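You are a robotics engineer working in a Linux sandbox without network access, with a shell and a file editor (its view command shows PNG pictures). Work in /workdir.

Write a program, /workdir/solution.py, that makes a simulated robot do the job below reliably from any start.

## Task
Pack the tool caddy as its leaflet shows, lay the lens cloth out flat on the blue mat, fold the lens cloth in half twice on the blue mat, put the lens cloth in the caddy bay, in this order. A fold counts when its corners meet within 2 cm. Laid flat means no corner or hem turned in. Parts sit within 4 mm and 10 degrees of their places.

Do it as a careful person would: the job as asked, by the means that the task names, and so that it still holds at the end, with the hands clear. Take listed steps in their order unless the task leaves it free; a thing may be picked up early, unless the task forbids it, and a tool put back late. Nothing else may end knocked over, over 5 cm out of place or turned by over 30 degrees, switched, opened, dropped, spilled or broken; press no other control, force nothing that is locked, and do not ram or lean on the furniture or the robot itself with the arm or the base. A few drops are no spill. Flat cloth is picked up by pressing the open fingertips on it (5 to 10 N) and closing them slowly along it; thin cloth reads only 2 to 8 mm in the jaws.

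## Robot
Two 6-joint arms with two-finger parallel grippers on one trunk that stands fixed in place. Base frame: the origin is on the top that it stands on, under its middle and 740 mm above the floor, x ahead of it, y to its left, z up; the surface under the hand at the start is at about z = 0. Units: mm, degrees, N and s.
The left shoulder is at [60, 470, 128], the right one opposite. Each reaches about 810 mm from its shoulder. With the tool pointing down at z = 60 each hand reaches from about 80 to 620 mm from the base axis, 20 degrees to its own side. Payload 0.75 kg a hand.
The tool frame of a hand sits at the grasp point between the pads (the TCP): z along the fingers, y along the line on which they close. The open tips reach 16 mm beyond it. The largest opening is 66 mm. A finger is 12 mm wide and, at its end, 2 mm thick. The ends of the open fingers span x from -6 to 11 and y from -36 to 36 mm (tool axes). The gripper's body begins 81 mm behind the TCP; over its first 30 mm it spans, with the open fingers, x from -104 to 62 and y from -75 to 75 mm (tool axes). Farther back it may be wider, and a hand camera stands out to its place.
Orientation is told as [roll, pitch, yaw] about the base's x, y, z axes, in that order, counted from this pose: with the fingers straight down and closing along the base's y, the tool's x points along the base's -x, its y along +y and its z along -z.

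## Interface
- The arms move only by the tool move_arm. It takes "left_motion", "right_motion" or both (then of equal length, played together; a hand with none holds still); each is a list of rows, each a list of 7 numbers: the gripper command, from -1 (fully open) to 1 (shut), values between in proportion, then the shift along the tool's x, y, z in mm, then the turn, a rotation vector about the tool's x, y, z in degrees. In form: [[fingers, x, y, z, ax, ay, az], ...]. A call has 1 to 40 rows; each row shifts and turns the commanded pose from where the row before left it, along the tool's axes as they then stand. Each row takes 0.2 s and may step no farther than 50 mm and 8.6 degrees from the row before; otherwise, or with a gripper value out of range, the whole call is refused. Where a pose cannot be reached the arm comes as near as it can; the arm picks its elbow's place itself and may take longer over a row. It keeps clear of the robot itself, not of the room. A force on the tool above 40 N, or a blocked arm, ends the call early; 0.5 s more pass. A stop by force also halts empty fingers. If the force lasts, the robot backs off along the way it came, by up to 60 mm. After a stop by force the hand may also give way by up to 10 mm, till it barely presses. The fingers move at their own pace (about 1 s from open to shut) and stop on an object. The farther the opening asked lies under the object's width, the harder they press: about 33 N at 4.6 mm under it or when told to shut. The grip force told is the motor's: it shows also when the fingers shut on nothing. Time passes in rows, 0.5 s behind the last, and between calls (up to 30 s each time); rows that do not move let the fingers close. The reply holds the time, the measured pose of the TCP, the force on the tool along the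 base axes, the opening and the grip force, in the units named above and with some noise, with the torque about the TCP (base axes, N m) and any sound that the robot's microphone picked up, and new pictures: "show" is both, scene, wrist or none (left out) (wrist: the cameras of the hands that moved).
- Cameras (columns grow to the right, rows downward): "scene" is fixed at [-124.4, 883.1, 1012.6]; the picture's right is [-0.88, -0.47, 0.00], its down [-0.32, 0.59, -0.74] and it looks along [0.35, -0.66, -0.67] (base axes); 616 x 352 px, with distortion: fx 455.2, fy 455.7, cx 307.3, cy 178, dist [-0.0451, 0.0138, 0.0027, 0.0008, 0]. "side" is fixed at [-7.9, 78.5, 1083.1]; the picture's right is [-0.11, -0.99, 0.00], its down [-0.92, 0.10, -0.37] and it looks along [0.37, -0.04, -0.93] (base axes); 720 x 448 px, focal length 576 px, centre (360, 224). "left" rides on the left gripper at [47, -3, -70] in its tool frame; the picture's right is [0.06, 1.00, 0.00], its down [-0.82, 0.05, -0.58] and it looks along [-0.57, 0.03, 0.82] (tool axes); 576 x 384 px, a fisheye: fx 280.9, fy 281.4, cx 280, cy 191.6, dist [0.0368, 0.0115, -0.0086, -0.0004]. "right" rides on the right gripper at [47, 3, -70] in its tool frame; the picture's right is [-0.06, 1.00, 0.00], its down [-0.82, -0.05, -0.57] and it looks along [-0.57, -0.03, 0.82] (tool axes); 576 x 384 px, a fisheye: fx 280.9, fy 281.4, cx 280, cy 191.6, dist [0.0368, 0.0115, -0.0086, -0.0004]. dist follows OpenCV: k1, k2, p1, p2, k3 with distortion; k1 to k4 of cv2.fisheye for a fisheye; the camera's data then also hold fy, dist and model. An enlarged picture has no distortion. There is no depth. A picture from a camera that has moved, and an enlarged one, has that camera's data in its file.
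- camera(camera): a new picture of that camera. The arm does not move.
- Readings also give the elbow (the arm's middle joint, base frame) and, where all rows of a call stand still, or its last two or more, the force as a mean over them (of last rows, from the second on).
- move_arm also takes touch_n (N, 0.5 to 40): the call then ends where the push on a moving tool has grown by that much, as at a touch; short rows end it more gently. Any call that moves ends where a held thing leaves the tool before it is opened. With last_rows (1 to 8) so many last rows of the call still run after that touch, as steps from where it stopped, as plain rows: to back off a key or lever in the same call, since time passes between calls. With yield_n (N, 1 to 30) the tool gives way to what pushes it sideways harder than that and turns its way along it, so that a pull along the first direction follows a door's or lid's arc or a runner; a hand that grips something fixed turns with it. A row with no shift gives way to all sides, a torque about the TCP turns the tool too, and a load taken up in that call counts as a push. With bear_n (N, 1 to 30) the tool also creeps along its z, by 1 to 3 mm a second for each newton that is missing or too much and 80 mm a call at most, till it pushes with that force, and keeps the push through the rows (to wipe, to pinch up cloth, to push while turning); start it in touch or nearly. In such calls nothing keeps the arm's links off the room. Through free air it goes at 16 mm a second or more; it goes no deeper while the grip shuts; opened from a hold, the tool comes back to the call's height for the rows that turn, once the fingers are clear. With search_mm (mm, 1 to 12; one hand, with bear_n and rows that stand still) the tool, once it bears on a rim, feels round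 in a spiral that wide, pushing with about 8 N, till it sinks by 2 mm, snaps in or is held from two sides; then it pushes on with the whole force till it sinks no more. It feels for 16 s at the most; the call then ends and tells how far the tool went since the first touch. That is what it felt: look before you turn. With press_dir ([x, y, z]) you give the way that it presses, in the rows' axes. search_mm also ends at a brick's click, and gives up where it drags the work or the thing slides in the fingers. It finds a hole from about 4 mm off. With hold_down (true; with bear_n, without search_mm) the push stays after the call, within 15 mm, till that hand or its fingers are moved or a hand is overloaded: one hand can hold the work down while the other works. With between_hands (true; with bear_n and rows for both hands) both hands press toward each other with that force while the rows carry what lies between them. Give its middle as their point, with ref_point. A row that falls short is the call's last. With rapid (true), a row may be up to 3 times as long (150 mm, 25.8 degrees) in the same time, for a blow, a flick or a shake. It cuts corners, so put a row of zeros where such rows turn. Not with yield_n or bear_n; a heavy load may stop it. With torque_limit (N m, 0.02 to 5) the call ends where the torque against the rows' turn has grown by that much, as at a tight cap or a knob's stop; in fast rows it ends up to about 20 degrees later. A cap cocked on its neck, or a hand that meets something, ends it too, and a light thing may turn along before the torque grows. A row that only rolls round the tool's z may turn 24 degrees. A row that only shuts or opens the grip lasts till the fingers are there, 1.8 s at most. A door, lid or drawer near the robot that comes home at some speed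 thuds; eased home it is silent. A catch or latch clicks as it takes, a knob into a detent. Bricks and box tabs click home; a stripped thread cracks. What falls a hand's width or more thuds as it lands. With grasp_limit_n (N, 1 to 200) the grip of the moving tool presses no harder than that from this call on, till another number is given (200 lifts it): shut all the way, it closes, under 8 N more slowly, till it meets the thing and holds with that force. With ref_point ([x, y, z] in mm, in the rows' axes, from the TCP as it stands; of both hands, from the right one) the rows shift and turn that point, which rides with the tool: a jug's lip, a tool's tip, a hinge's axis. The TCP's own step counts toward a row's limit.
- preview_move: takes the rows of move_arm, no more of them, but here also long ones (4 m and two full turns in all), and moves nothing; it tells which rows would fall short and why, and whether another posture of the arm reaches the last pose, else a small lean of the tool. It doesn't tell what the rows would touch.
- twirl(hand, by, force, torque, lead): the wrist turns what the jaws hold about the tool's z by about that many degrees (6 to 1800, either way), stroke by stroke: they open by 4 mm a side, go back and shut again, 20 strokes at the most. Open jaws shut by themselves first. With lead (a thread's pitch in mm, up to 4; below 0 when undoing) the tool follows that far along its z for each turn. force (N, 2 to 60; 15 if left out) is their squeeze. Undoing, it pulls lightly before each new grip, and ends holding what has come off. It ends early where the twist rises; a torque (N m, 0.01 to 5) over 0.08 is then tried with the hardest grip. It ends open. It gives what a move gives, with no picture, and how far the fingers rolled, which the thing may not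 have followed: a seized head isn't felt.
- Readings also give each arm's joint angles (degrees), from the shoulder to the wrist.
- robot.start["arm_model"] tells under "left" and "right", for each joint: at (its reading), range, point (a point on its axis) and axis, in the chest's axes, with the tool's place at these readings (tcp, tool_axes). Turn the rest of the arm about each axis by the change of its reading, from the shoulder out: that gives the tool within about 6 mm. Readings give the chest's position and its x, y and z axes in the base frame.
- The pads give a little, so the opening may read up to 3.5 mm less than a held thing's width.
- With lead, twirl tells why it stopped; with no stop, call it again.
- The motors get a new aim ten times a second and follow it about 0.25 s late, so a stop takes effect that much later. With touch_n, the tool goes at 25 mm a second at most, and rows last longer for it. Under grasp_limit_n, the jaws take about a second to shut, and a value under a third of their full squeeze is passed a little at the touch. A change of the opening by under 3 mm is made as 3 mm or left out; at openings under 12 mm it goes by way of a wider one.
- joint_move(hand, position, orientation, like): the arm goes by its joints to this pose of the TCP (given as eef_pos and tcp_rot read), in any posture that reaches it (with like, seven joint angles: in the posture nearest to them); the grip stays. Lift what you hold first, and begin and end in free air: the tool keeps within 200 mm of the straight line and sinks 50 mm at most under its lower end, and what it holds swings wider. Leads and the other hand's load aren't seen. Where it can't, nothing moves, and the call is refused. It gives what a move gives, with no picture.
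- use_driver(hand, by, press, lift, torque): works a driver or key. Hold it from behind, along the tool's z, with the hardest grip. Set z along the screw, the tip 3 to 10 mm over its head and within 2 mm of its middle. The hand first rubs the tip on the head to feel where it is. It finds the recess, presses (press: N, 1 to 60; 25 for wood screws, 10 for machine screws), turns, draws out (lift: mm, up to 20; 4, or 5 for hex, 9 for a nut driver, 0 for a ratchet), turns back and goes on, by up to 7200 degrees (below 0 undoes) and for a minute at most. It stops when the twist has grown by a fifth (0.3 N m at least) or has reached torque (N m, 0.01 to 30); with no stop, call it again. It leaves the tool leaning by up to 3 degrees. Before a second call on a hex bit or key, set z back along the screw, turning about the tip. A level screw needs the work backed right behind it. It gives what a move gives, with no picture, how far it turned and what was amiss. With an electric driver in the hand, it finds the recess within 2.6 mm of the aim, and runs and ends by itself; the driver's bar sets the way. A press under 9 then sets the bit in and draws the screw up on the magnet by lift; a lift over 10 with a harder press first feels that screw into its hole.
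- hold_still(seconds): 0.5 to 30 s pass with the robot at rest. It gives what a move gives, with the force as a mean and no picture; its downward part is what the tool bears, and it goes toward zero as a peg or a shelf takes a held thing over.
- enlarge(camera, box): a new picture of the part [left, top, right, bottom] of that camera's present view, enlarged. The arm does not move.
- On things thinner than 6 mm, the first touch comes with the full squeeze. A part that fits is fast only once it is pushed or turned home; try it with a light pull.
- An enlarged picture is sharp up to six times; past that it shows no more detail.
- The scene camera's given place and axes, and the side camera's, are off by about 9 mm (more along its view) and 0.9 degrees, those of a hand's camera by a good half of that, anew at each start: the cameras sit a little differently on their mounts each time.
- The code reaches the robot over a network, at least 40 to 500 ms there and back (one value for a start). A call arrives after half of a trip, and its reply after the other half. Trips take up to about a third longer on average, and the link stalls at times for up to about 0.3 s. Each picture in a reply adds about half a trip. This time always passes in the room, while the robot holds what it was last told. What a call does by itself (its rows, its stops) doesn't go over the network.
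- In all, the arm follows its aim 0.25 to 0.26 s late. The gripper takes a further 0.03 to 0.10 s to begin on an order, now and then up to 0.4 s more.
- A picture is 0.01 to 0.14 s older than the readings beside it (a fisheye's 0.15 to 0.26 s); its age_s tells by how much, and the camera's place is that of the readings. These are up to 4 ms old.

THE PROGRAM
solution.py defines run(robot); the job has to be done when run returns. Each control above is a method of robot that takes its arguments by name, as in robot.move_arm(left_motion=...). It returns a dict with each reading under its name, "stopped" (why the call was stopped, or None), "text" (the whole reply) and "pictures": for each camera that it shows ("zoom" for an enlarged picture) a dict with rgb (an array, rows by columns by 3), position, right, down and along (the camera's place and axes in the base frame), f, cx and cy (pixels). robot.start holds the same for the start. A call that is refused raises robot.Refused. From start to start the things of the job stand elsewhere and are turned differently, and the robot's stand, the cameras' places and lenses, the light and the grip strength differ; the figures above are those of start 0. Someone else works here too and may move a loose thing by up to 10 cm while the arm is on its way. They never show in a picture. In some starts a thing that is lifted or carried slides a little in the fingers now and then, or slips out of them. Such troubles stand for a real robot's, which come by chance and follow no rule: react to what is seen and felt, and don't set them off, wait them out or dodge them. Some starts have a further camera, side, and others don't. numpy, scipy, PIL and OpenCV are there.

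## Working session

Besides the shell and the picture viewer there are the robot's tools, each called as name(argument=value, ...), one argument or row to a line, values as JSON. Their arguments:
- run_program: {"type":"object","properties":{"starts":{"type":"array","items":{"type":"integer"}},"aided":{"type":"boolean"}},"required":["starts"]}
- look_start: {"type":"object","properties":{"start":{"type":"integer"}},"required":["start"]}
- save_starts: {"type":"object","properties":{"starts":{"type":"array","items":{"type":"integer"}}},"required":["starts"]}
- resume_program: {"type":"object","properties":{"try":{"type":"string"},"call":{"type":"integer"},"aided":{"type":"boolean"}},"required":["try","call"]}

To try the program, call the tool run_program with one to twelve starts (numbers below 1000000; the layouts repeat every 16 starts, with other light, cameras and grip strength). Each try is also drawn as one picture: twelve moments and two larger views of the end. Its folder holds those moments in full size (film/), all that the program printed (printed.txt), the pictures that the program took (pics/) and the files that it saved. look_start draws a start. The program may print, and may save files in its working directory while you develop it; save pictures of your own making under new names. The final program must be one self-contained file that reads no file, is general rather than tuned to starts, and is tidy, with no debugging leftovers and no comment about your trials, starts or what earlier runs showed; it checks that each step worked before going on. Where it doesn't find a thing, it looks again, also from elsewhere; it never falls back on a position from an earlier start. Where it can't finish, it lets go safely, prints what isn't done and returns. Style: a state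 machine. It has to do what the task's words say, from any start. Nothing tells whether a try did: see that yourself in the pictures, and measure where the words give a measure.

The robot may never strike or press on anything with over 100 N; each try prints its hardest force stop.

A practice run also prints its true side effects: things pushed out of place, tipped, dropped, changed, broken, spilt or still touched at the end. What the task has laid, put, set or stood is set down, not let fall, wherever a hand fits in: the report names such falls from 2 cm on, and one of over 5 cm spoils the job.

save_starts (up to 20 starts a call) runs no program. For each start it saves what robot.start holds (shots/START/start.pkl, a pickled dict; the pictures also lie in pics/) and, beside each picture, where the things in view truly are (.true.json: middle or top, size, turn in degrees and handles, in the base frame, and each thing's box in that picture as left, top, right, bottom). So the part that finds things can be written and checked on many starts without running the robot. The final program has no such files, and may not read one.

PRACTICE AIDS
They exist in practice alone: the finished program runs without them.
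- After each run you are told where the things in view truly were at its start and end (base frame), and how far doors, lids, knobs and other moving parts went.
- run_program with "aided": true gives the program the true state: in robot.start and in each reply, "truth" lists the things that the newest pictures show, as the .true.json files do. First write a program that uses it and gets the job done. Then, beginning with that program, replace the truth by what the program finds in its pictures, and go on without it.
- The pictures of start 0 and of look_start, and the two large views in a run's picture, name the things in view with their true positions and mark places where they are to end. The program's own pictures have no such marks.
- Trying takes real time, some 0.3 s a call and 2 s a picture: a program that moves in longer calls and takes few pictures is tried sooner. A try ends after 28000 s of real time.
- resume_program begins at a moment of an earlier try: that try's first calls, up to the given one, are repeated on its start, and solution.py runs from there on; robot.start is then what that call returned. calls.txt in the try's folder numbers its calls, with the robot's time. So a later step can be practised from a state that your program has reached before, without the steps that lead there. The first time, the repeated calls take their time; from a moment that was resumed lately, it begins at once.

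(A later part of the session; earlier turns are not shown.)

```bash
cd /workdir && cat src/c_robot.py src/d_fixtures.py
```

```text
# ---------------------------------------------------------------- the robot

UPPER_ARM, FOREARM, HAND_LENGTH, ELBOW_OFFSET = 305.9, 300.0, 199.7, 11.22
JOINT_LOW = np.array([-170.0, -100.0, 15.0, -80.0, 8.0, -168.0])
JOINT_HIGH = np.array([170.0, 68.0, 172.0, 80.0, 123.0, 168.0])
WIDEST = 66.0

# A finger in tool axes, with y counted outward from its gripping face.
TIP = np.array([3.5, 0.0, 13.4])
TIP_NEAR, TIP_FAR = np.array([8.51, 1.62, 13.4]), np.array([-1.38, -0.1, 13.4])
RISE_NEAR, RISE_FAR = np.array([0.2, 0.446, -1.0]), np.array([-0.363, 0.103, -1.0])
FINGER = [
    Solid([(near[0] if a else far[0], near[1] if b else far[1], near[2])
           for near, far in ((TIP_NEAR + d * RISE_NEAR, TIP_FAR + d * RISE_FAR) for d in (0, 80))
           for a in (0, 1) for b in (0, 1)]),
    Solid(np.vstack([grid((-20, 19), (6, 27), (-36,)), grid((-26, 29), (7, 33), (-48,)),
                     grid((-30, 29), (9, 40), (-66,)), grid((-30, 20), (9, 42), (-81,))])),
]


def forward(shoulder, joints, lengths=(UPPER_ARM, FOREARM)):
    """Tool pose at the six joint angles, from the waist to the wrist's twist."""
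    waist = about_z(joints[0])
    forearm = waist @ about_y(joints[1] + joints[2])
    hand = forearm @ about_z(joints[3]) @ about_y(joints[4]) @ about_z(joints[5])
    elbow = shoulder + lengths[0] * (waist @ about_y(joints[1] + ELBOW_OFFSET))[:, 2]
    return frame(elbow + lengths[1] * forearm[:, 2] + HAND_LENGTH * hand[:, 2], hand)


def backward(shoulder, pose, lengths=(UPPER_ARM, FOREARM)):
    """Joint angles for a tool pose, elbow up. Out of reach, the arm is stretched toward it."""
    wrist = pose[:3, 3] - HAND_LENGTH * pose[:3, 2] - shoulder
    reach = np.linalg.norm(wrist)
    slope = np.degrees(np.arctan2(np.hypot(wrist[0], wrist[1]), wrist[2]))
    upper, fore = (np.degrees(np.arccos(np.clip((a * a + reach ** 2 - b * b) / (2 * a * reach), -1, 1)))
                   for a, b in (lengths, lengths[::-1]))
    hand = (about_z(heading(wrist)) @ about_y(slope + fore)).T @ pose[:3, :3]
    return np.array([heading(wrist), slope - upper - ELBOW_OFFSET, upper + fore + ELBOW_OFFSET,
                     heading(hand[:, 2]), tilt_of(hand), heading((-hand[2, 0], hand[2, 1]))])


def loads(joints):
    """Rough torque of the arm's own weight on each joint, in N m."""
    upper, fore = np.radians([joints[1] + ELBOW_OFFSET, joints[1] + joints[2]])
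    roll, pitch = np.radians(joints[3:5])
    hand = np.sin(fore) * np.cos(pitch) + np.cos(fore) * np.cos(roll) * np.sin(pitch)
    elbow = 3.5 * np.sin(fore) + 0.7 * hand
    on_pitch = np.sin(fore) * np.cos(roll) * np.cos(pitch) + np.cos(fore) * np.sin(pitch)
    on_roll = -np.sin(fore) * np.sin(roll) * np.sin(pitch)
    return np.array([0, elbow + 6.3 * np.sin(upper), elbow, 0.7 * on_roll, 0.7 * on_pitch, 0])


class Calibration:
    """Kalman filter over what the readings leave out, and over the places of caddy and mat.

    An arm's errors are its joint offsets, the shift and tilt of its foot, the shift and turn of
    its camera's mount, the sag of its joints under load, and the lengths of its two links.
    """

    ARM_SPREAD = np.r_[1.0, 0.7, 0.7, 2.5, 2.5, 3.0, 5, 5, 2, 0.3, 0.3, 5, 5, 5, 0.45, 0.45, 0.45,
                       0.001, 0.05, 0.1, 0.4, 0.4, 0.001, 1.0, 1.0]
    WOBBLE = np.array([0.4, 0.4, 0.4, 0.1, 0.1, 0.1])

    def __init__(self, start):
        size = len(self.ARM_SPREAD)
        self.part = {"right": slice(0, size), "left": slice(size, 2 * size),
                     "caddy": slice(2 * size, 2 * size + 3), "mat": slice(2 * size + 3, 2 * size + 6)}
        self.state = np.zeros(2 * size + 6)
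        self.covariance = np.diag(np.r_[self.ARM_SPREAD, self.ARM_SPREAD, np.ones(6)] ** 2)
        self.shoulder, self.mount = {}, {}
        for side in ("left", "right"):
            self.shoulder[side] = np.add(start["arm_model"][side]["point"][1], start["chest position"])
            data = start["pictures"][side]
            axes = Rotation.from_matrix(np.c_[data["right"], data["down"], data["along"]])
            self.mount[side] = inverse(read_pose(start, side)) @ frame(data["position"], axes.as_matrix())

    def _arm(self, side, state=None):
        errors = (self.state if state is None else state)[self.part[side]]
        foot = frame(self.shoulder[side] + errors[6:9], turn(np.r_[errors[9:11], 0]))
        return errors[:6], errors[17:23], foot, errors[23:25] + (UPPER_ARM, FOREARM)

    def tool(self, side, joints, state=None):
        """Where the tool truly is when the joints read so."""
        offsets, sag, foot, lengths = self._arm(side, state)
        return foot @ forward(0.0, joints + offsets + sag * loads(joints + offsets), lengths)

    def joints(self, side, tool):
        """What the joints must read for the tool to truly be at a pose."""
        offsets, sag, foot, lengths = self._arm(side)
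        joints = backward(0.0, inverse(foot) @ tool, lengths)
        return joints - sag * loads(joints) - offsets

    def camera_in_tool(self, side, state=None):
        errors = (self.state if state is None else state)[self.part[side]]
        return frame(self.mount[side][:3, 3] + errors[11:14], turn(errors[14:17]) @ self.mount[side][:3, :3])

    def place(self, name, state=None):
        return upright(*(self.state if state is None else state)[self.part[name]])

    def put(self, name, pose, spread=(12.0, 12.0, 3.0)):
        """Forgets where a thing was and takes it to be near a pose."""
        part = self.part[name]
        self.state[part] = pose[0, 3], pose[1, 3], yaw_of(pose)
        self.covariance[part, :] = self.covariance[:, part] = 0
        self.covariance[part, part] = np.diag(np.square(spread))

    def refresh(self, picture):
        picture.tool = self.tool(picture.side, picture.joints)
        picture.camera = picture.tool @ self.camera_in_tool(picture.side)

    def expect(self, picture, thing):
        """Expected pose of a thing in a picture, its covariance, and its slopes to the state.

        The thing is "caddy", "mat", "fingers", or a pose that is taken as exact.
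        """
        self.refresh(picture)

        def seen(state, wobble=np.zeros(6)):
            mount = self.camera_in_tool(picture.side, state)
            if isinstance(thing, str) and thing == "fingers":
                return inverse(mount @ step(0.1 * wobble))
            target = self.place(thing, state) if isinstance(thing, str) else thing
            return inverse(self.tool(picture.side, picture.joints, state) @ step(wobble) @ mount) @ target

        now = seen(self.state)
        slopes = np.stack([step_between(now, seen(self.state + 0.01 * axis)) / 0.01
                           for axis in np.eye(len(self.state))], 1)
        noise = np.stack([step_between(now, seen(self.state, axis)) for axis in np.diag(self.WOBBLE)], 1)
        return picture.camera @ now, slopes @ self.covariance @ slopes.T + noise @ noise.T, slopes

    def learn(self, fit, spread, slopes):
        gain = self.covariance @ slopes.T @ np.linalg.inv(spread)
        self.state = self.state + gain @ fit.change
        self.covariance = self.covariance - gain @ (spread - fit.spread) @ gain.T


def read_pose(reply, side):
    rotation = Rotation.from_euler("xyz", reply[side + "_tcp_rot"], degrees=True).as_matrix()
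    return frame(reply[side + "_eef_pos"], rotation @ POINTING_DOWN)


class Friction:
    """How far each joint's command must lead it to move it, either way. Learnt on the go."""

    BASE = np.array([[-0.12, -0.45, -0.2, -0.06, -0.3, -0.15], [0.12, 0.3, 0.3, 0.06, 0.2, 0.15]])
    PER_LOAD = np.array([[0, -0.28, -0.17, 0, 0, 0], [0, -0.07, 0.0, 0, 0, 0]])

    def __init__(self):
        self.learnt = np.zeros((2, 6))

    def lead(self, joints, ways):
        """Leads for joints that turn down (-1), rest (0) or turn up (1)."""
        down, up = self.BASE + self.PER_LOAD * loads(joints) + self.learnt
        return (up + down) / 2 + ways * np.maximum(up - down, 0) / 2

    def learn(self, wanted, reached, ways):
        for row, way in enumerate((-1, 1)):
            self.learnt[row] += 0.7 * (ways == way) * np.clip(wanted - reached, -0.6, 0.6)
        self.learnt = np.clip(self.learnt, -1.2, 1.2)


class Arm:
    """One arm, moved in true poses."""

    def __init__(self, robot, calibration, side):
        self.robot, self.calibration, self.side = robot, calibration, side
        self.shoulder = calibration.shoulder[side]
        self.friction = Friction()
        self.grip = -1.0
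        self.read(robot.start)
        self.aim = self.joints.copy()

    def read(self, reply):
        self.joints = backward(self.shoulder, read_pose(reply, self.side))
        self.opening = reply[self.side + "_grip_width"]
        self.squeeze = reply[self.side + "_grip_force"]
        self.force = np.array(reply.get(self.side + "_mean force") or reply[self.side + "_force"])

    @property
    def pose(self):
        return self.calibration.tool(self.side, self.joints)

    def reaches(self, pose):
        joints = self.calibration.joints(self.side, pose)
        return bool((joints >= JOINT_LOW).all() and (joints <= JOINT_HIGH).all())

    def set_opening(self, width):
        self.grip = float(np.clip(1 - 2 * width / WIDEST, -1, 1))

    def reset_aim(self):
        """Gives the arm a known command again, after a stop has changed it."""
        aim = self.joints + self.friction.lead(self.joints, 0)
        pose = forward(self.shoulder, aim)
        angles = Rotation.from_matrix(pose[:3, :3] @ POINTING_DOWN).as_euler("xyz", degrees=True)
        self.read(self.robot.joint_move(hand=self.side, position=pose[:3, 3].tolist(),
                                        orientation=angles.tolist()))
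        self.aim = aim

    def _polar(self, pose):
        """Bearing, radius, height, lean and twist of a pose, as seen from the shoulder."""
        offset = pose[:3, 3] - self.shoulder
        hand = about_z(-heading(offset)) @ pose[:3, :3]
        axis = np.cross(-UP, hand[:, 2])
        lean = unit(axis) * np.degrees(np.arctan2(np.linalg.norm(axis), -hand[2, 2]))
        twist = yaw_of(POINTING_DOWN @ turn(-lean) @ hand)
        twist += 360 * round((self.calibration.joints(self.side, pose)[5] - twist) / 360)
        return np.r_[heading(offset), np.hypot(*offset[:2]), offset[2], lean, twist]

    def line(self, start, end, pace, swing=False):
        """Poses from start to end, pace apart: straight, or swinging round the shoulder."""
        a, b = self._polar(start), self._polar(end)
        length = max(np.linalg.norm(end[:3, 3] - start[:3, 3]), swing * abs(b[0] - a[0]) * 5)
        turning = np.linalg.norm(b[3:] - a[3:]) + abs(b[0] - a[0]) * swing
        poses = []
        for share in np.linspace(0, 1, int(max(length / pace, turning / 7)) + 2)[1:]:
            c = a + share * (b - a)
            position = self.shoulder + about_z(c[0]) @ (c[1], 0, c[2])
            if not swing:
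                position = start[:3, 3] + share * (end[:3, 3] - start[:3, 3])
            bearing = about_z(heading(position - self.shoulder))
            poses.append(frame(position, bearing @ turn(c[3:6]) @ POINTING_DOWN @ about_z(c[6])))
        return poses

    def through(self, poses, pace, swing=False):
        corners = [self.pose] + list(poses)
        return [pose for a, b in zip(corners, corners[1:]) for pose in self.line(a, b, pace, swing)]

    def aims(self, poses, rest=2):
        """Joint commands that lead the arm along the poses and leave it at rest on the last."""
        anchor, ways, aims = self.joints.copy(), np.zeros(6), []
        for pose in poses:
            joints = np.clip(self.calibration.joints(self.side, pose), JOINT_LOW - 2, JOINT_HIGH + 2)
            turning = np.abs(joints - anchor) > 0.04
            ways = np.where(turning, np.sign(joints - anchor), ways)
            anchor = np.where(turning, joints, anchor)
            aims.append(joints + self.friction.lead(joints, ways))
        self.wanted = joints, ways
        return aims + [aims[-1]] * rest + [joints + self.friction.lead(joints, 0)]

    def row(self, start, end):
        return step_between(forward(self.shoulder, start), forward(self.shoulder, end))

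    def picture(self, reply):
        tool = self.pose
        return Picture(reply["pictures"][self.side], self.side, self.joints, self.opening, tool,
                       tool @ self.calibration.camera_in_tool(self.side))


class Body:
    """Both arms, and the calls that move them."""

    def __init__(self, robot):
        self.robot = robot
        self.calibration = Calibration(robot.start)
        self.left, self.right = (Arm(robot, self.calibration, side) for side in ("left", "right"))
        self.reply = robot.start

    def play(self, aims, look=False, grips=None, **options):
        """Plays joint commands, a list for each arm, together. Tells whether they ran through."""
        count = max(map(len, aims.values()))
        rows = {arm: [] for arm in aims}
        last = {arm: arm.aim for arm in aims}
        for index in range(count):
            goal = {arm: path[min(index, len(path) - 1)] for arm, path in aims.items()}
            sizes = [np.linalg.norm(arm.row(last[arm], goal[arm]).reshape(2, 3), axis=1) for arm in aims]
            pieces = int(np.max(np.array(sizes) / (45.0, 8.0))) + 1
            for arm in aims:
                if grips and arm in grips:
                    arm.grip = float(grips[arm][min(index, len(grips[arm]) - 1)])
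                path = np.linspace(last[arm], goal[arm], pieces + 1)
                rows[arm] += [[arm.grip] + arm.row(a, b).tolist() for a, b in zip(path, path[1:])]
            last = goal
        total = len(next(iter(rows.values())))
        for first in range(0, total, 40):
            call = {arm.side + "_motion": rows[arm][first:first + 40] for arm in aims}
            if look and first + 40 >= total:
                call["show"] = "wrist"
            self.take(self.robot.move_arm(**call, **options))
            if self.reply["stopped"]:
                for arm in aims:
                    arm.reset_aim()
                return False
        for arm in aims:
            arm.aim = last[arm]
        return True

    def take(self, reply):
        self.reply = reply
        self.left.read(reply)
        self.right.read(reply)

    def follow(self, paths, look=False, free=True, **options):
        """Leads each arm along its poses. In free air, the outcome teaches it its friction."""
        done = self.play({arm: arm.aims(poses) for arm, poses in paths.items()}, look, **options)
        if done and free:
            for arm in paths:
                arm.friction.learn(arm.wanted[0], arm.joints, arm.wanted[1])
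        return done

    def move(self, arm, *poses, pace=25.0, swing=False, **options):
        return self.follow({arm: arm.through(poses, pace, swing)}, **options)

    def settle(self, arm, pose, across=0.5, along=1.0, angle=0.4, tries=6):
        """Corrects the tool's pose in small moves until it is as close as asked."""
        for _ in range(tries + 1):
            shift = pose[:3, 3] - arm.pose[:3, 3]
            twist = np.linalg.norm(step_between(arm.pose, pose)[3:])
            if np.hypot(*shift[:2]) < across and abs(shift[2]) < along and twist < angle:
                return True
            if not self.move(arm, pose, pace=8):
                break
        return False

    def wait(self, arm, rows=1, **options):
        return self.play({arm: [arm.aim] * rows}, **options)

    def look(self, arm):
        """A picture from the arm's camera, with the arm at rest."""
        while arm.side not in self.reply.get("pictures", ()) or self.reply is self.robot.start:
            self.wait(arm, look=True)
        picture = arm.picture(self.reply)
        self.reply = {**self.reply, "pictures": {name: data for name, data in self.reply["pictures"].items()
                                                 if name != arm.side}}
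        return picture


# ---------------------------------------------------------------- caddy, mat and fingers

# The caddy's axes: x from its middle toward the bay, y to the left, z up from the top it stands on.
FOAM_TOP, POCKET_FLOOR, RIM_TOP = 24.2, 12.6, 27.0
CADDY_HALF = np.array([178.0, 106.0])
BAY_MIDDLE, BAY_HALF, BAY_FLOOR = np.array([90.0, 0.0]), np.array([82.0, 100.0]), 7.0
MAT_HALF, MAT_TOP = 155.0, 2.0


@dataclass
class Pocket:
    middle: tuple
    size: tuple             # one number if round
    colour: str = ""

    def __post_init__(self):
        if len(self.size) == 1:
            angles = np.radians(np.arange(0, 360, 9))
            normals = np.c_[np.cos(angles), np.sin(angles)]
            outline = normals * (self.size[0] - 0.2) / 2
        else:
            outline, normals = rectangle((np.array(self.size) - 0.2) / 2, 3.5)
        self.outline = np.c_[outline + self.middle, np.full(len(outline), FOAM_TOP)]
        self.normals = np.c_[normals, np.zeros(len(normals))]

    def holds(self, points, margin):
        offset = np.abs(points[:, :2] - self.middle)
        if len(self.size) == 1:
            return np.hypot(*offset.T) < self.size[0] / 2 - margin
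        return (offset < np.array(self.size) / 2 - margin).all(1)

    def edges(self, eye, blur):
        """The rim, and the foot of the far wall, where the two are farther apart than blur."""
        sight = eye - self.outline
        wall = -(sight * self.normals).sum(1) / sight[:, 2] * (FOAM_TOP - POCKET_FLOOR)
        foot = self.outline - (FOAM_TOP - POCKET_FLOOR) * UP
        exit_points = foot + (eye - foot) * (FOAM_TOP - POCKET_FLOOR) / (eye[2] - POCKET_FLOOR)
        rim_seen = (wall <= 0) | (wall > blur)
        foot_seen = (wall > blur) & self.holds(exit_points, blur / 2)
        tangents = np.cross(UP, self.normals)
        return (np.vstack([self.outline[rim_seen], foot[foot_seen]]),
                np.vstack([tangents[rim_seen], tangents[foot_seen]]))


def rectangle(half, spacing):
    """Points along a rectangle's sides, and the outward normals there."""
    points, normals = [], []
    for axis, sign in itertools.product((0, 1), (-1, 1)):
        reach = half[1 - axis] - 0.6 * spacing
        for along in np.linspace(-reach, reach, int(2 * reach / spacing) + 1):
            points.append(np.roll((sign * half[axis], along), axis))
            normals.append(np.roll((sign, 0.0), axis))
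    return np.array(points), np.array(normals)


def level(points, height):
    return np.c_[np.asarray(points, float)[:, :2], np.full(len(points), float(height))]


POCKETS = {
    "black spool": Pocket((-29.3, -77.4), (34,)),
    "red spool": Pocket((-29.3, -29.25), (34,), "red"),
    "tip cleaner": Pocket((-29.3, 20.85), (40,)),
    "solder spool": Pocket((-29.3, 74.95), (42,), "blue"),
    "multimeter": Pocket((-97.6, 52.05), (52, 86), "yellow"),
    "left battery": Pocket((-97.6, -10.15), (28, 19), "orange"),
    "right battery": Pocket((-97.6, -41.3), (28, 19), "orange"),
    "flux bottle": Pocket((-97.6, -79.3), (30,)),
    "solder pump": Pocket((-152.85, 22.9), (23, 142.2), "green"),
    "tip pack": Pocket((-152.85, -77.35), (26, 30), "purple"),
}


def caddy_edges(eye, filled=()):
    """Edges of the empty pockets, and where the foam meets the caddy's walls."""
    blur = max(0.013 * eye[2], 1.2)
    parts = [pocket.edges(eye, blur) for name, pocket in POCKETS.items() if name not in filled]
    points, normals = rectangle((88.1, 102.4), 6.0)
    points = level(points + (-85.75, 0), FOAM_TOP)
    facing = ((eye - points)[:, :2] * normals).sum(1) < 0
    clear_of_corners = (points[:, 0] > -165) | (np.abs(points[:, 1]) < 93)
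    seen = facing & clear_of_corners & (normals[:, 0] < 0.5)
    parts.append((points[seen], np.cross(UP, level(normals[seen], 0))))
    return tuple(np.vstack(arrays) for arrays in zip(*parts))


def caddy_marks(picture, blur):
    """Marks for the caddy's orange rim and bay, its grey foam and its coloured pockets."""
    maps = {name: picture.colour(name) for name in HUES}
    orange = blurred(maps["orange"], blur)
    rim, normals = rectangle(CADDY_HALF - 2, 14.0)
    divider = grid((4,), span(90, 15))
    marks = [(level(np.vstack([rim, divider]), RIM_TOP - 1), orange, 3.0),
             (level(grid(span(60, 30), span(80, 40)) + BAY_MIDDLE, BAY_FLOOR), orange, 1.0),
             (level(rim + 14 * normals, 5), orange, -1.0),
             (level(grid((-5, -62, -133), span(90, 20)), FOAM_TOP), blurred(sum(maps.values()), blur), -1.5)]
    for pocket in POCKETS.values():
        if pocket.colour:
            inner = pocket.middle + 0.6 * (pocket.outline[::4, :2] - pocket.middle)
            marks.append((level(inner, FOAM_TOP - 4), blurred(maps[pocket.colour], blur), 0.5))
    return marks


def mat_edges(eye):
    points, normals = rectangle((MAT_HALF, MAT_HALF), 8.0)
    return level(points, MAT_TOP - 0.3), np.cross(UP, level(normals, 0))


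def mat_marks(picture, blur):
    blue = blurred(picture.colour("blue"), blur)
    points, normals = rectangle((MAT_HALF, MAT_HALF), 14.0)
    return [(level(points - 5 * normals, MAT_TOP), blue, 1.0), (level(points + 5 * normals, MAT_TOP), blue, -1.0)]


def finger_outline(opening):
    """Points on the fingers' outlines as the hand's camera sees them, tangents and normals."""
    tip = TIP_NEAR * (1, 0, 1) - TIP_FAR * (1, 0, 1)
    lines = ((TIP_NEAR, RISE_NEAR, np.linspace(2, 24, 23), (1, 0.5, 0.6)),
             (TIP_FAR, RISE_FAR, np.linspace(2, 34, 25), (0, -1, 0)),
             (TIP_FAR, tip / 10, np.linspace(2, 8, 7), (0, -1, 0)))
    rows = [((corner + d * way + (0, opening / 2, 0)) * flip, unit(way) * flip, unit(normal) * flip)
            for corner, way, distances, normal in lines for d in distances
            for flip in np.array([(1, -1, 1), (1, 1, 1)])]
    return np.swapaxes(rows, 0, 1)


def top_view(picture, image, low, high, cell, height=0.0):
    """An image laid on the level at a height, indexed by x and y, and where it could be seen."""
    xs, ys = (np.arange(low[axis], high[axis], cell) for axis in (0, 1))
    points = level(grid(xs, ys), height)
    values = sample(image, picture.project(points))
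    return values.reshape((len(xs), len(ys)) + image.shape[2:]), picture.shows(points).reshape(len(xs), len(ys))


def find_flat(picture, marks, yaws, cell=6.0):
    """Likeliest upright pose of a large marked thing anywhere in front of the robot."""
    low, high, size = np.array([-150.0, -900.0]), np.array([950.0, 900.0]), int(230 / cell)
    views = []
    for points, image, weight in marks:
        view, seen = top_view(picture, image, low, high, cell, points[:, 2].mean())
        views.append(np.where(seen, view, 0.4).astype(np.float32))
    best = (-np.inf, None)
    for yaw in yaws:
        total = 0
        for (points, _, weight), view in zip(marks, views):
            kernel = np.zeros((2 * size + 1, 2 * size + 1), np.float32)
            cells = np.round((points @ about_z(yaw).T)[:, :2] / cell).astype(int) + size
            np.add.at(kernel, tuple(cells.T), weight / len(points))
            total = total + cv2.matchTemplate(view, kernel, cv2.TM_CCORR)
        place = np.unravel_index(total.argmax(), total.shape)
        if total[place] > best[0]:
            best = (total[place], upright(*(low + (np.array(place) + size) * cell), yaw))
    return best[1]


class Locator:
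    """Finds the caddy, the mat and the fingers in pictures, and calibrates the arms by them."""

    def __init__(self, calibration):
        self.calibration = calibration

    def _track(self, picture, name, edges, marks, masked, least):
        expected, spread, slopes = self.calibration.expect(picture, name)
        vagueness = np.sqrt(np.trace(spread[:3, :3]))
        start = expected
        if vagueness > 3:
            start, _ = search(picture, expected, spread, marks(picture, 4.0), rounds=3)
            start, _ = search(picture, start, spread / 16, marks(picture, 1.5), rounds=3)
        fit = fit_edges(picture, edges, expected, spread, start, (8, 6, 4, 3, 2, 2), masked)
        surprise = fit.change @ np.linalg.solve(spread, fit.change)
        self.last = fit, surprise
        if fit.matches < least or fit.share < 0.55 or surprise > 60:
            return None
        self.calibration.learn(fit, spread, slopes)
        picture.tool, picture.camera = (self.calibration.place(name) @ inverse(fit.pose) @ pose
                                        for pose in (picture.tool, picture.camera))
        return fit

    def caddy(self, picture, filled=(), hidden=None):
        """Fits the caddy. On success the picture's poses become exact with regard to it."""
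        def masked(points):
            return ~picture.shows(points) | (hidden(points) if hidden else False)

        return self._track(picture, "caddy", lambda eye: caddy_edges(eye, filled), caddy_marks, masked, 50)

    def mat(self, picture, hidden=None):
        caddy = self.calibration.place("caddy")
        body = Solid(apply(caddy, grid(*zip(-CADDY_HALF, CADDY_HALF), (0, RIM_TOP))), spacing=500)

        def masked(points):
            return (~picture.shows(points) | body.hides(picture.camera[:3, 3], points, 3)
                    | (hidden(points) if hidden else False))

        return self._track(picture, "mat", mat_edges, mat_marks, masked, 25)

    def find_caddy(self, picture, filled=(), hidden=None):
        self.calibration.refresh(picture)
        self.calibration.put("caddy", find_flat(picture, caddy_marks(picture, 3.0), np.arange(-180, 180, 7.5)))
        return self.caddy(picture, filled, hidden)

    def find_mat(self, picture):
        self.calibration.refresh(picture)
        marks = mat_marks(picture, 3.0)
        marks.append((level(grid(span(120, 30), span(120, 30)), MAT_TOP), marks[0][1], 1.0))
        self.calibration.put("mat", find_flat(picture, marks, np.arange(-45, 45, 5.0)))
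        return self.mat(picture)

    def fingers(self, picture):
        """Fits the fingers' outline, seen against the mat, to place the camera on its mount."""
        expected, spread, slopes = self.calibration.expect(picture, "fingers")
        points, tangents, normals = finger_outline(picture.opening)
        blue = picture.colour("blue") * ramp(picture.value, 45, 70)
        start = expected
        for blur, gap, share in ((6, 2.5, 1), (2, 1.0, 1 / 25)):
            image = blurred(blue, blur)
            start, score = search(picture, start, spread * share,
                                  [(points + gap * normals, image, 1.0), (points - gap * normals, image, -1.0)])
        fit = fit_edges(picture, lambda eye: (points, tangents), expected, spread, start)
        self.last = fit, score
        if fit.share < 0.7:
            return None
        self.calibration.learn(fit, spread, slopes)
        return fit
```

View /workdir/start0/pics/000_scene.png

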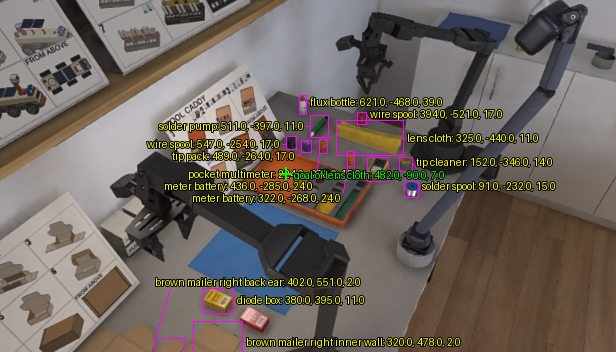

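View /workdir/start0/pics/000_side.png

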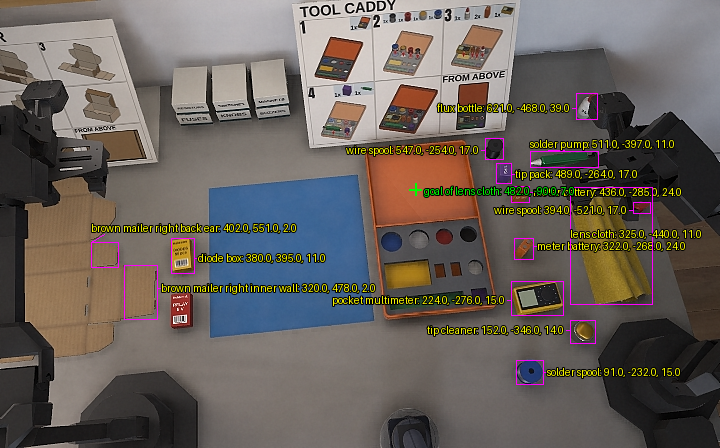

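```bash
cd /workdir && cat t_cal.py mont.py && python3 -c "
import pickle,json
s=pickle.load(open('shots/0/start.pkl','rb'))
print(s.keys())
print(s['text'])
print(json.dumps(json.load(open('shots/0/pics/000_scene.true.json')) if False else '',indent=0))
" ; ls shots/0 shots/0/pics; ls runs/005_start0 runs/005_start0/*
```

```text
from lib import *
import pickle,time
np.set_printoptions(suppress=True,precision=2,linewidth=200)
class Rb: pass
for s in (0,1,4,10):
    st,log=pickle.load(open(f'runs/004_start{s}/log.pkl','rb')); rb=Rb(); rb.start=st
    b=Body(rb); L=Locator(b.calibration); t0=time.time(); o=[]
    for k,r in enumerate(log[1:27]):
        b.right.read(r); p=b.right.picture(r)
        if k==0: continue
        before=p.tool.copy()
        f=L.find_caddy(p) if k==1 else L.caddy(p)
        o.append(f"{L.last[0].matches}/{L.last[0].share:.2f}/{L.last[1]:.0f}/{np.linalg.norm(step_between(before,p.tool)[:3]):.1f}"+('' if f else 'X'))
    print(s,' '.join(o),round(time.time()-t0,1))
    for r in log[28:35:4]:
        b.right.read(r); p=b.right.picture(r); f=L.fingers(p); print('  fingers',L.last[0].share,L.last[1],L.last[0].change)
    print(b.calibration.state[:25],b.calibration.state[50:53]); print(np.sqrt(np.diag(b.calibration.covariance))[:25])
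    if s in (0,10):
        ims=[]
        for r in log[28:37:4]:
            b.right.read(r); p=b.right.picture(r); uv=grid(np.arange(576),np.arange(384)); P=p.on_plane(uv,0); m=p.shows(P).reshape(576,384).T
            im=(255*(r['pictures']['right']['rgb']/255.)**.6).astype(np.uint8); im[~m]=im[~m]*[1,.7,.7]; ims.append(im)
        cv2.imwrite(f'tmp/f{s}.png',np.hstack(ims)[...,::-1])
    if s==0:
        print('touch',b.calibration.tool('right',backward(b.right.shoulder,read_pose({'right_eef_pos':[150.2,-149,19.4],'right_tcp_rot':[-.1,.1,.2]},'right'))))
import sys,cv2,numpy as np
def mont(files,out,cols=2,scale=1.0,labels=True):
    ims=[cv2.imread(f) for f in files]
    h=max(i.shape[0] for i in ims); w=max(i.shape[1] for i in ims)
    rows=(len(ims)+cols-1)//cols
    M=np.zeros((rows*h,cols*w,3),np.uint8)
    for k,(i,f) in enumerate(zip(ims,files)):
        r,c=divmod(k,cols)
        i=i.copy()
        if labels: cv2.putText(i,f[-40:],(4,14),0,0.5,(0,255,255),1)
        M[r*h:r*h+i.shape[0],c*w:c*w+i.shape[1]]=i
    if scale!=1: M=cv2.resize(M,None,fx=scale,fy=scale,interpolation=cv2.INTER_AREA if scale<1 else cv2.INTER_CUBIC)
    cv2.imwrite(out,M)
if __name__=='__main__':
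    mont(sys.argv[4:],sys.argv[1],int(sys.argv[2]),float(sys.argv[3]))
dict_keys(['stopped', 'text', 'time_s', 'left_eef_pos', 'left_tcp_rot', 'left_force', 'left_torque', 'left_grip_width', 'left_grip_force', 'left_joint angles', 'left_elbow', 'right_eef_pos', 'right_tcp_rot', 'right_force', 'right_torque', 'right_grip_width', 'right_grip_force', 'right_joint angles', 'right_elbow', 'chest position', 'chest axes', 'pictures', 'arm_model'])
time_s: 0.0
left_eef_pos: [396.8, 469.4, 296.4]
left_tcp_rot: [0.1, 0.7, 0.0]
left_force: [-0.4, 0.5, 0.1]
left_torque: [0.04, -0.04, -0.01]
left_grip_width: 66.1
left_grip_force: 0.0
left_joint angles: [0.2, -2.5, 0.0, 79.9, -0.1, 103.4, 0.1]
left_elbow: [106.0, 470.0, 430.0]
right_eef_pos: [289.5, -301.6, 301.8]
right_tcp_rot: [-0.2, 0.4, 0.1]
right_force: [-0.1, 0.8, 0.0]
right_torque: [0.0, 0.02, 0.02]
right_grip_width: 66.1
right_grip_force: 0.2
right_joint angles: [36.2, -12.3, 0.0, 89.3, 0.2, 103.5, 36.1]
right_elbow: [55.0, -473.8, 434.0]
chest position: [0.0, 0.1, 128.0]
chest axes: [[1.0, 0.0, 0.0], [0.0, 1.0, 0.0], [0.0, 0.0, 1.0]]
""
shots/0:
pics
start.pkl

shots/0/pics:
000_left.json
000_left.png
000_left.true.json
000_right.json
000_right.png
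000_right.true.json
000_scene.json
000_scene.png
000_scene.true.json
000_side.json
000_side.png
000_side.true.json
runs/005_start0/calls.txt
runs/005_start0/film.png
runs/005_start0/log.pkl
runs/005_start0/printed.txt
runs/005_start0/solution.py

runs/005_start0:
calls.txt
film
film.png
log.pkl
pics
printed.txt
solution.py

runs/005_start0/film:
00_0s.png
01_7s.png
02_22s.png
03_27s.png
04_32s.png
05_43s.png
06_49s.png
07_61s.png
08_67s.png
09_74s.png
10_84s.png
11_86s.png

runs/005_start0/pics:
000_left.json
000_left.png
000_right.json
000_right.png
000_scene.json
000_scene.png
000_side.json
000_side.png
```

```bash
cd /workdir && df -h . | tail -1; du -sh runs; ls runs/004_start0/pics | head -12; head -8 runs/004_start0/calls.txt | cut -c1-300; cat runs/004_start0/solution.py | head -80; python3 -c "
import pickle
st,log=pickle.load(open('runs/004_start0/log.pkl','rb'))
r=log[3]; print(r['text']); print({k:(v if k!='rgb' else v.shape) for k,v in r['pictures']['right'].items()}); print(r.keys()); print(r.get('truth'))
"
```

```text
/dev/vda        252G  2.1G   80G   3% /
265M	runs
000_left.json
000_left.png
000_right.json
000_right.png
000_scene.json
000_scene.png
000_side.json
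000_side.png
002_right.json
002_right.png
004_zoom.json
004_zoom.png
1 2.1 s move_arm
2 5.5 s move_arm
3 5.9 s enlarge
4 10.7 s move_arm
5 11.0 s enlarge
6 15.0 s move_arm
7 15.4 s enlarge
8 17.5 s move_arm
import numpy as np, cv2, time, pickle
from scipy.spatial.transform import Rotation as Rot
R0=np.diag([-1.,1,-1])
def rot_of(rpy): return Rot.from_euler('xyz',rpy,degrees=True).as_matrix()@R0
def run(robot):
    st=robot.start; log=[]
    cy=[t for t in st['truth'] if t['name']=='caddy bay'][0]['top'][1] if isinstance(st['truth'],list) else [t for t in st['truth']['things'] if t['name']=='caddy bay'][0]['top'][1]
    P={h:(np.array(st[h+'_eef_pos']),rot_of(st[h+'_tcp_rot'])) for h in ('left','right')}
    def go(h,p1,R1,show='wrist',g=-1):
        p,R=P[h]; p1=np.array(p1,float)
        rv=Rot.from_matrix(R.T@R1).as_rotvec(degrees=True)
        n=int(max(np.linalg.norm(p1-p)/35,np.linalg.norm(rv)/7,1))+1
        rows=[];Rk=R
        for k in range(n):
            rows.append([g]+list(Rk.T@(p1-p)/n)+list(rv/n)); Rk=Rk@Rot.from_rotvec(rv/n,degrees=True).as_matrix()
        rows+=[[g,0,0,0,0,0,0]]*3
        r=robot.move_arm(**{h+'_motion':rows},**({'show':show} if show else {})); P[h]=(p1,R1)
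        r=dict(r); r['cmd']=(p1,R1); r['hand']=h; r['g']=g; log.append(r)
        if r['stopped']: print(r['stopped'])
        return r
    go('left',[300,450,250],R0,show=None)
    rng=np.random.default_rng(1)
    n=0
    while n<26:
        yaw=rng.uniform(-70,130); 
        p=np.array([rng.uniform(200,460),cy+rng.uniform(-200,60),rng.uniform(90,230)])
        Rz=Rot.from_euler('z',yaw,degrees=True).as_matrix()
        R=Rz@rot_of([rng.uniform(-10,10),rng.uniform(-10,30),0])
        c=p+R@np.array([47,3,-70]); d=np.array([305,cy,20])-c; d/=np.linalg.norm(d)
        look=R@np.array([-0.3,0,0.95])
        if d@look<np.cos(np.radians(22)): continue
        w=p-200*R[:,2]-np.array([60,-470,128])
        if np.linalg.norm(w)>580: continue
        n+=1
        r=go('right',p,R)
        if n<=8:
            z=robot.enlarge(camera='right',box=[110,0,450,227]); r['zoom']=z['pictures']['zoom']
    for g in (-1,-0.5,0,0.5,1):
        r=go('right',[330,cy+200,60],rot_of([0,0,60]),g=g)
        r=go('right',[330,cy+200,60],rot_of([0,0,60]),g=g)
        z=robot.enlarge(camera='right',box=[130,100,430,300]); r['zoom']=z['pictures']['zoom']
    pickle.dump((dict(st),log),open('log.pkl','wb'))
time_s: 15.0
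left_eef_pos: [299.8, 450.6, 248.1]
left_tcp_rot: [0.2, 0.5, 0.1]
left_force: [2.2, 0.7, 1.2]
left_mean force: [2.9, 0.25, 1.55]
left_torque: [-0.03, 0.11, -0.02]
left_grip_width: 66.1
left_grip_force: 0.0
left_joint angles: [4.8, -21.9, 0.0, 108.3, -0.1, 94.2, 4.8]
left_elbow: [2.9, 474.9, 428.9]
right_eef_pos: [223.1, -65.7, 199.2]
right_tcp_rot: [6.0, 8.6, -31.9]
right_force: [3.3, 6.0, 2.0]
right_mean force: [3.44, 6.15, 1.53]
right_torque: [-0.11, 0.13, 0.01]
right_grip_width: 66.1
right_grip_force: 0.0
right_joint angles: [64.4, 10.1, 0.0, 83.2, 8.0, 79.8, 95.8]
right_elbow: [108.1, -368.9, 413.0]
right joints allow a turn about the tool's z of: [70.0, -270.0]
chest position: [0.0, 0.1, 128.0]
chest axes: [[1.0, 0.0, 0.0], [0.0, 1.0, 0.0], [0.0, 0.0, 1.0]]
{'position': array([190.5, -50.1, 275.3]), 'right': array([0.588 , 0.8033, 0.0945]), 'down': array([ 0.7001, -0.564 ,  0.4379]), 'along': array([ 0.4051, -0.1913, -0.894 ]), 'f': 280.9, 'cx': 280.0, 'cy': 191.6, 'fy': 281.4, 'dist': array([ 0.0368,  0.0115, -0.0086, -0.0004]), 'model': 'fisheye', 'age_s': 0.242, 'rgb': (384, 576, 3)}
dict_keys(['stopped', 'text', 'time_s', 'left_eef_pos', 'left_tcp_rot', 'left_force', 'left_mean force', 'left_torque', 'left_grip_width', 'left_grip_force', 'left_joint angles', 'left_elbow', 'right_eef_pos', 'right_tcp_rot', 'right_force', 'right_mean force', 'right_torque', 'right_grip_width', 'right_grip_force', 'right_joint angles', 'right_elbow', "right joints allow a turn about the tool's z of", 'chest position', 'chest axes', 'truth', 'pictures', 'cmd', 'hand', 'g', 'zoom'])
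[{'name': 'solder pump', 'centre': [511.0, -397.0, 11.0], 'size': [140.0, 21.0, 21.0], 'yaw': 91.0, 'tilt': 0, 'foot_top_z': [0.0, 21.0]}, {'name': 'tip pack', 'centre': [489.0, -264.0, 17.0], 'size': [28.0, 24.0, 34.0], 'yaw': 170.0, 'tilt': 0, 'foot_top_z': [0.0, 34.0]}, {'name': 'pocket multimeter', 'centre': [224.0, -276.0, 15.0], 'size': [84.0, 50.0, 29.0], 'yaw': -86.0, 'tilt': 0, 'foot_top_z': [0.0, 29.0]}, {'name': 'meter battery', 'centre': [436.0, -285.0, 24.0], 'size': [17.0, 26.0, 48.0], 'yaw': -5.0, 'tilt': 0, 'foot_top_z': [0.0, 48.0]}, {'name': 'meter battery', 'centre': [322.0, -268.0, 24.0], 'size': [17.0, 26.0, 48.0], 'yaw': 44.0, 'tilt': 0, 'foot_top_z': [0.0, 48.0]}, {'name': 'flux bottle', 'centre': [621.0, -468.0, 39.0], 'size': [28.0, 28.0, 78.0], 'yaw': 178.0, 'tilt': 0, 'foot_top_z': [0.0, 78.0]}, {'name': 'solder spool', 'centre': [91.0, -232.0, 15.0], 'size': [40.0, 40.0, 30.0], 'yaw': -4.0, 'tilt': 0, 'foot_top_z': [0.0, 30.0]}, {'name': 'tip cleaner', 'centre': [152.0, -346.0, 14.0], 'size': [38.0, 38.0, 28.0], 'yaw': 83.0, 'tilt': 0, 'foot_top_z': [0.0, 28.0]}, {'name': 'wire spool', 'centre': [394.0, -521.0, 17.0], 'size': [32.0, 32.0, 34.0], 'yaw': -64.0, 'tilt': 0, 'foot_top_z': [0.0, 34.0]}, {'name': 'wire spool', 'centre': [547.0, -254.0, 17.0], 'size': [32.0, 32.0, 34.0], 'yaw': -142.0, 'tilt': 0, 'foot_top_z': [0.0, 34.0]}, {'name': 'lens cloth', 'centre': [325.0, -440.0, 11.0], 'corners': [[203.0, -391.0, 1.0], [212.0, -504.0, 1.0], [451.0, -471.0, 1.0], [439.0, -394.0, 1.0]], 'top_z': 40.0, 'own_corners': [[203.0, -391.0, 1.0], [212.0, -504.0, 1.0], [451.0, -471.0, 1.0], [439.0, -394.0, 1.0]], 'lies_open': 0.42}, {'name': 'blue mat', 'top': [370.0, 190.0, 2.0], 'size': [310.0, 310.0], 'yaw': -90.0}, {'name': 'caddy bay', 'top': [482.0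, -90.0, 7.0], 'size': [200.0, 164.0], 'yaw': -90.0}, {'name': 'tool caddy', 'centre': [392.0, -90.0, 14.0], 'size': [212.0, 356.0, 27.0], 'yaw': -90.0, 'tilt': 0, 'foot_top_z': [0.0, 27.0]}, {'name': 'relay box', 'centre': [270.0, 395.0, 11.0], 'size': [36.0, 62.0, 21.0], 'yaw': -90.0, 'tilt': 0, 'foot_top_z': [0.0, 21.0]}, {'name': 'brown mailer right inner wall', 'centre': [320.0, 478.0, 2.0], 'handles': [[320.0, 458.0, 2.0]], 'moves': 'turns', 'axis': [-1.0, 0.0, 0.0], 'pivot': [320.0, 507.0, 2.0], 'now': 0.0, 'shut_open': [90.0, 0.0]}]
```

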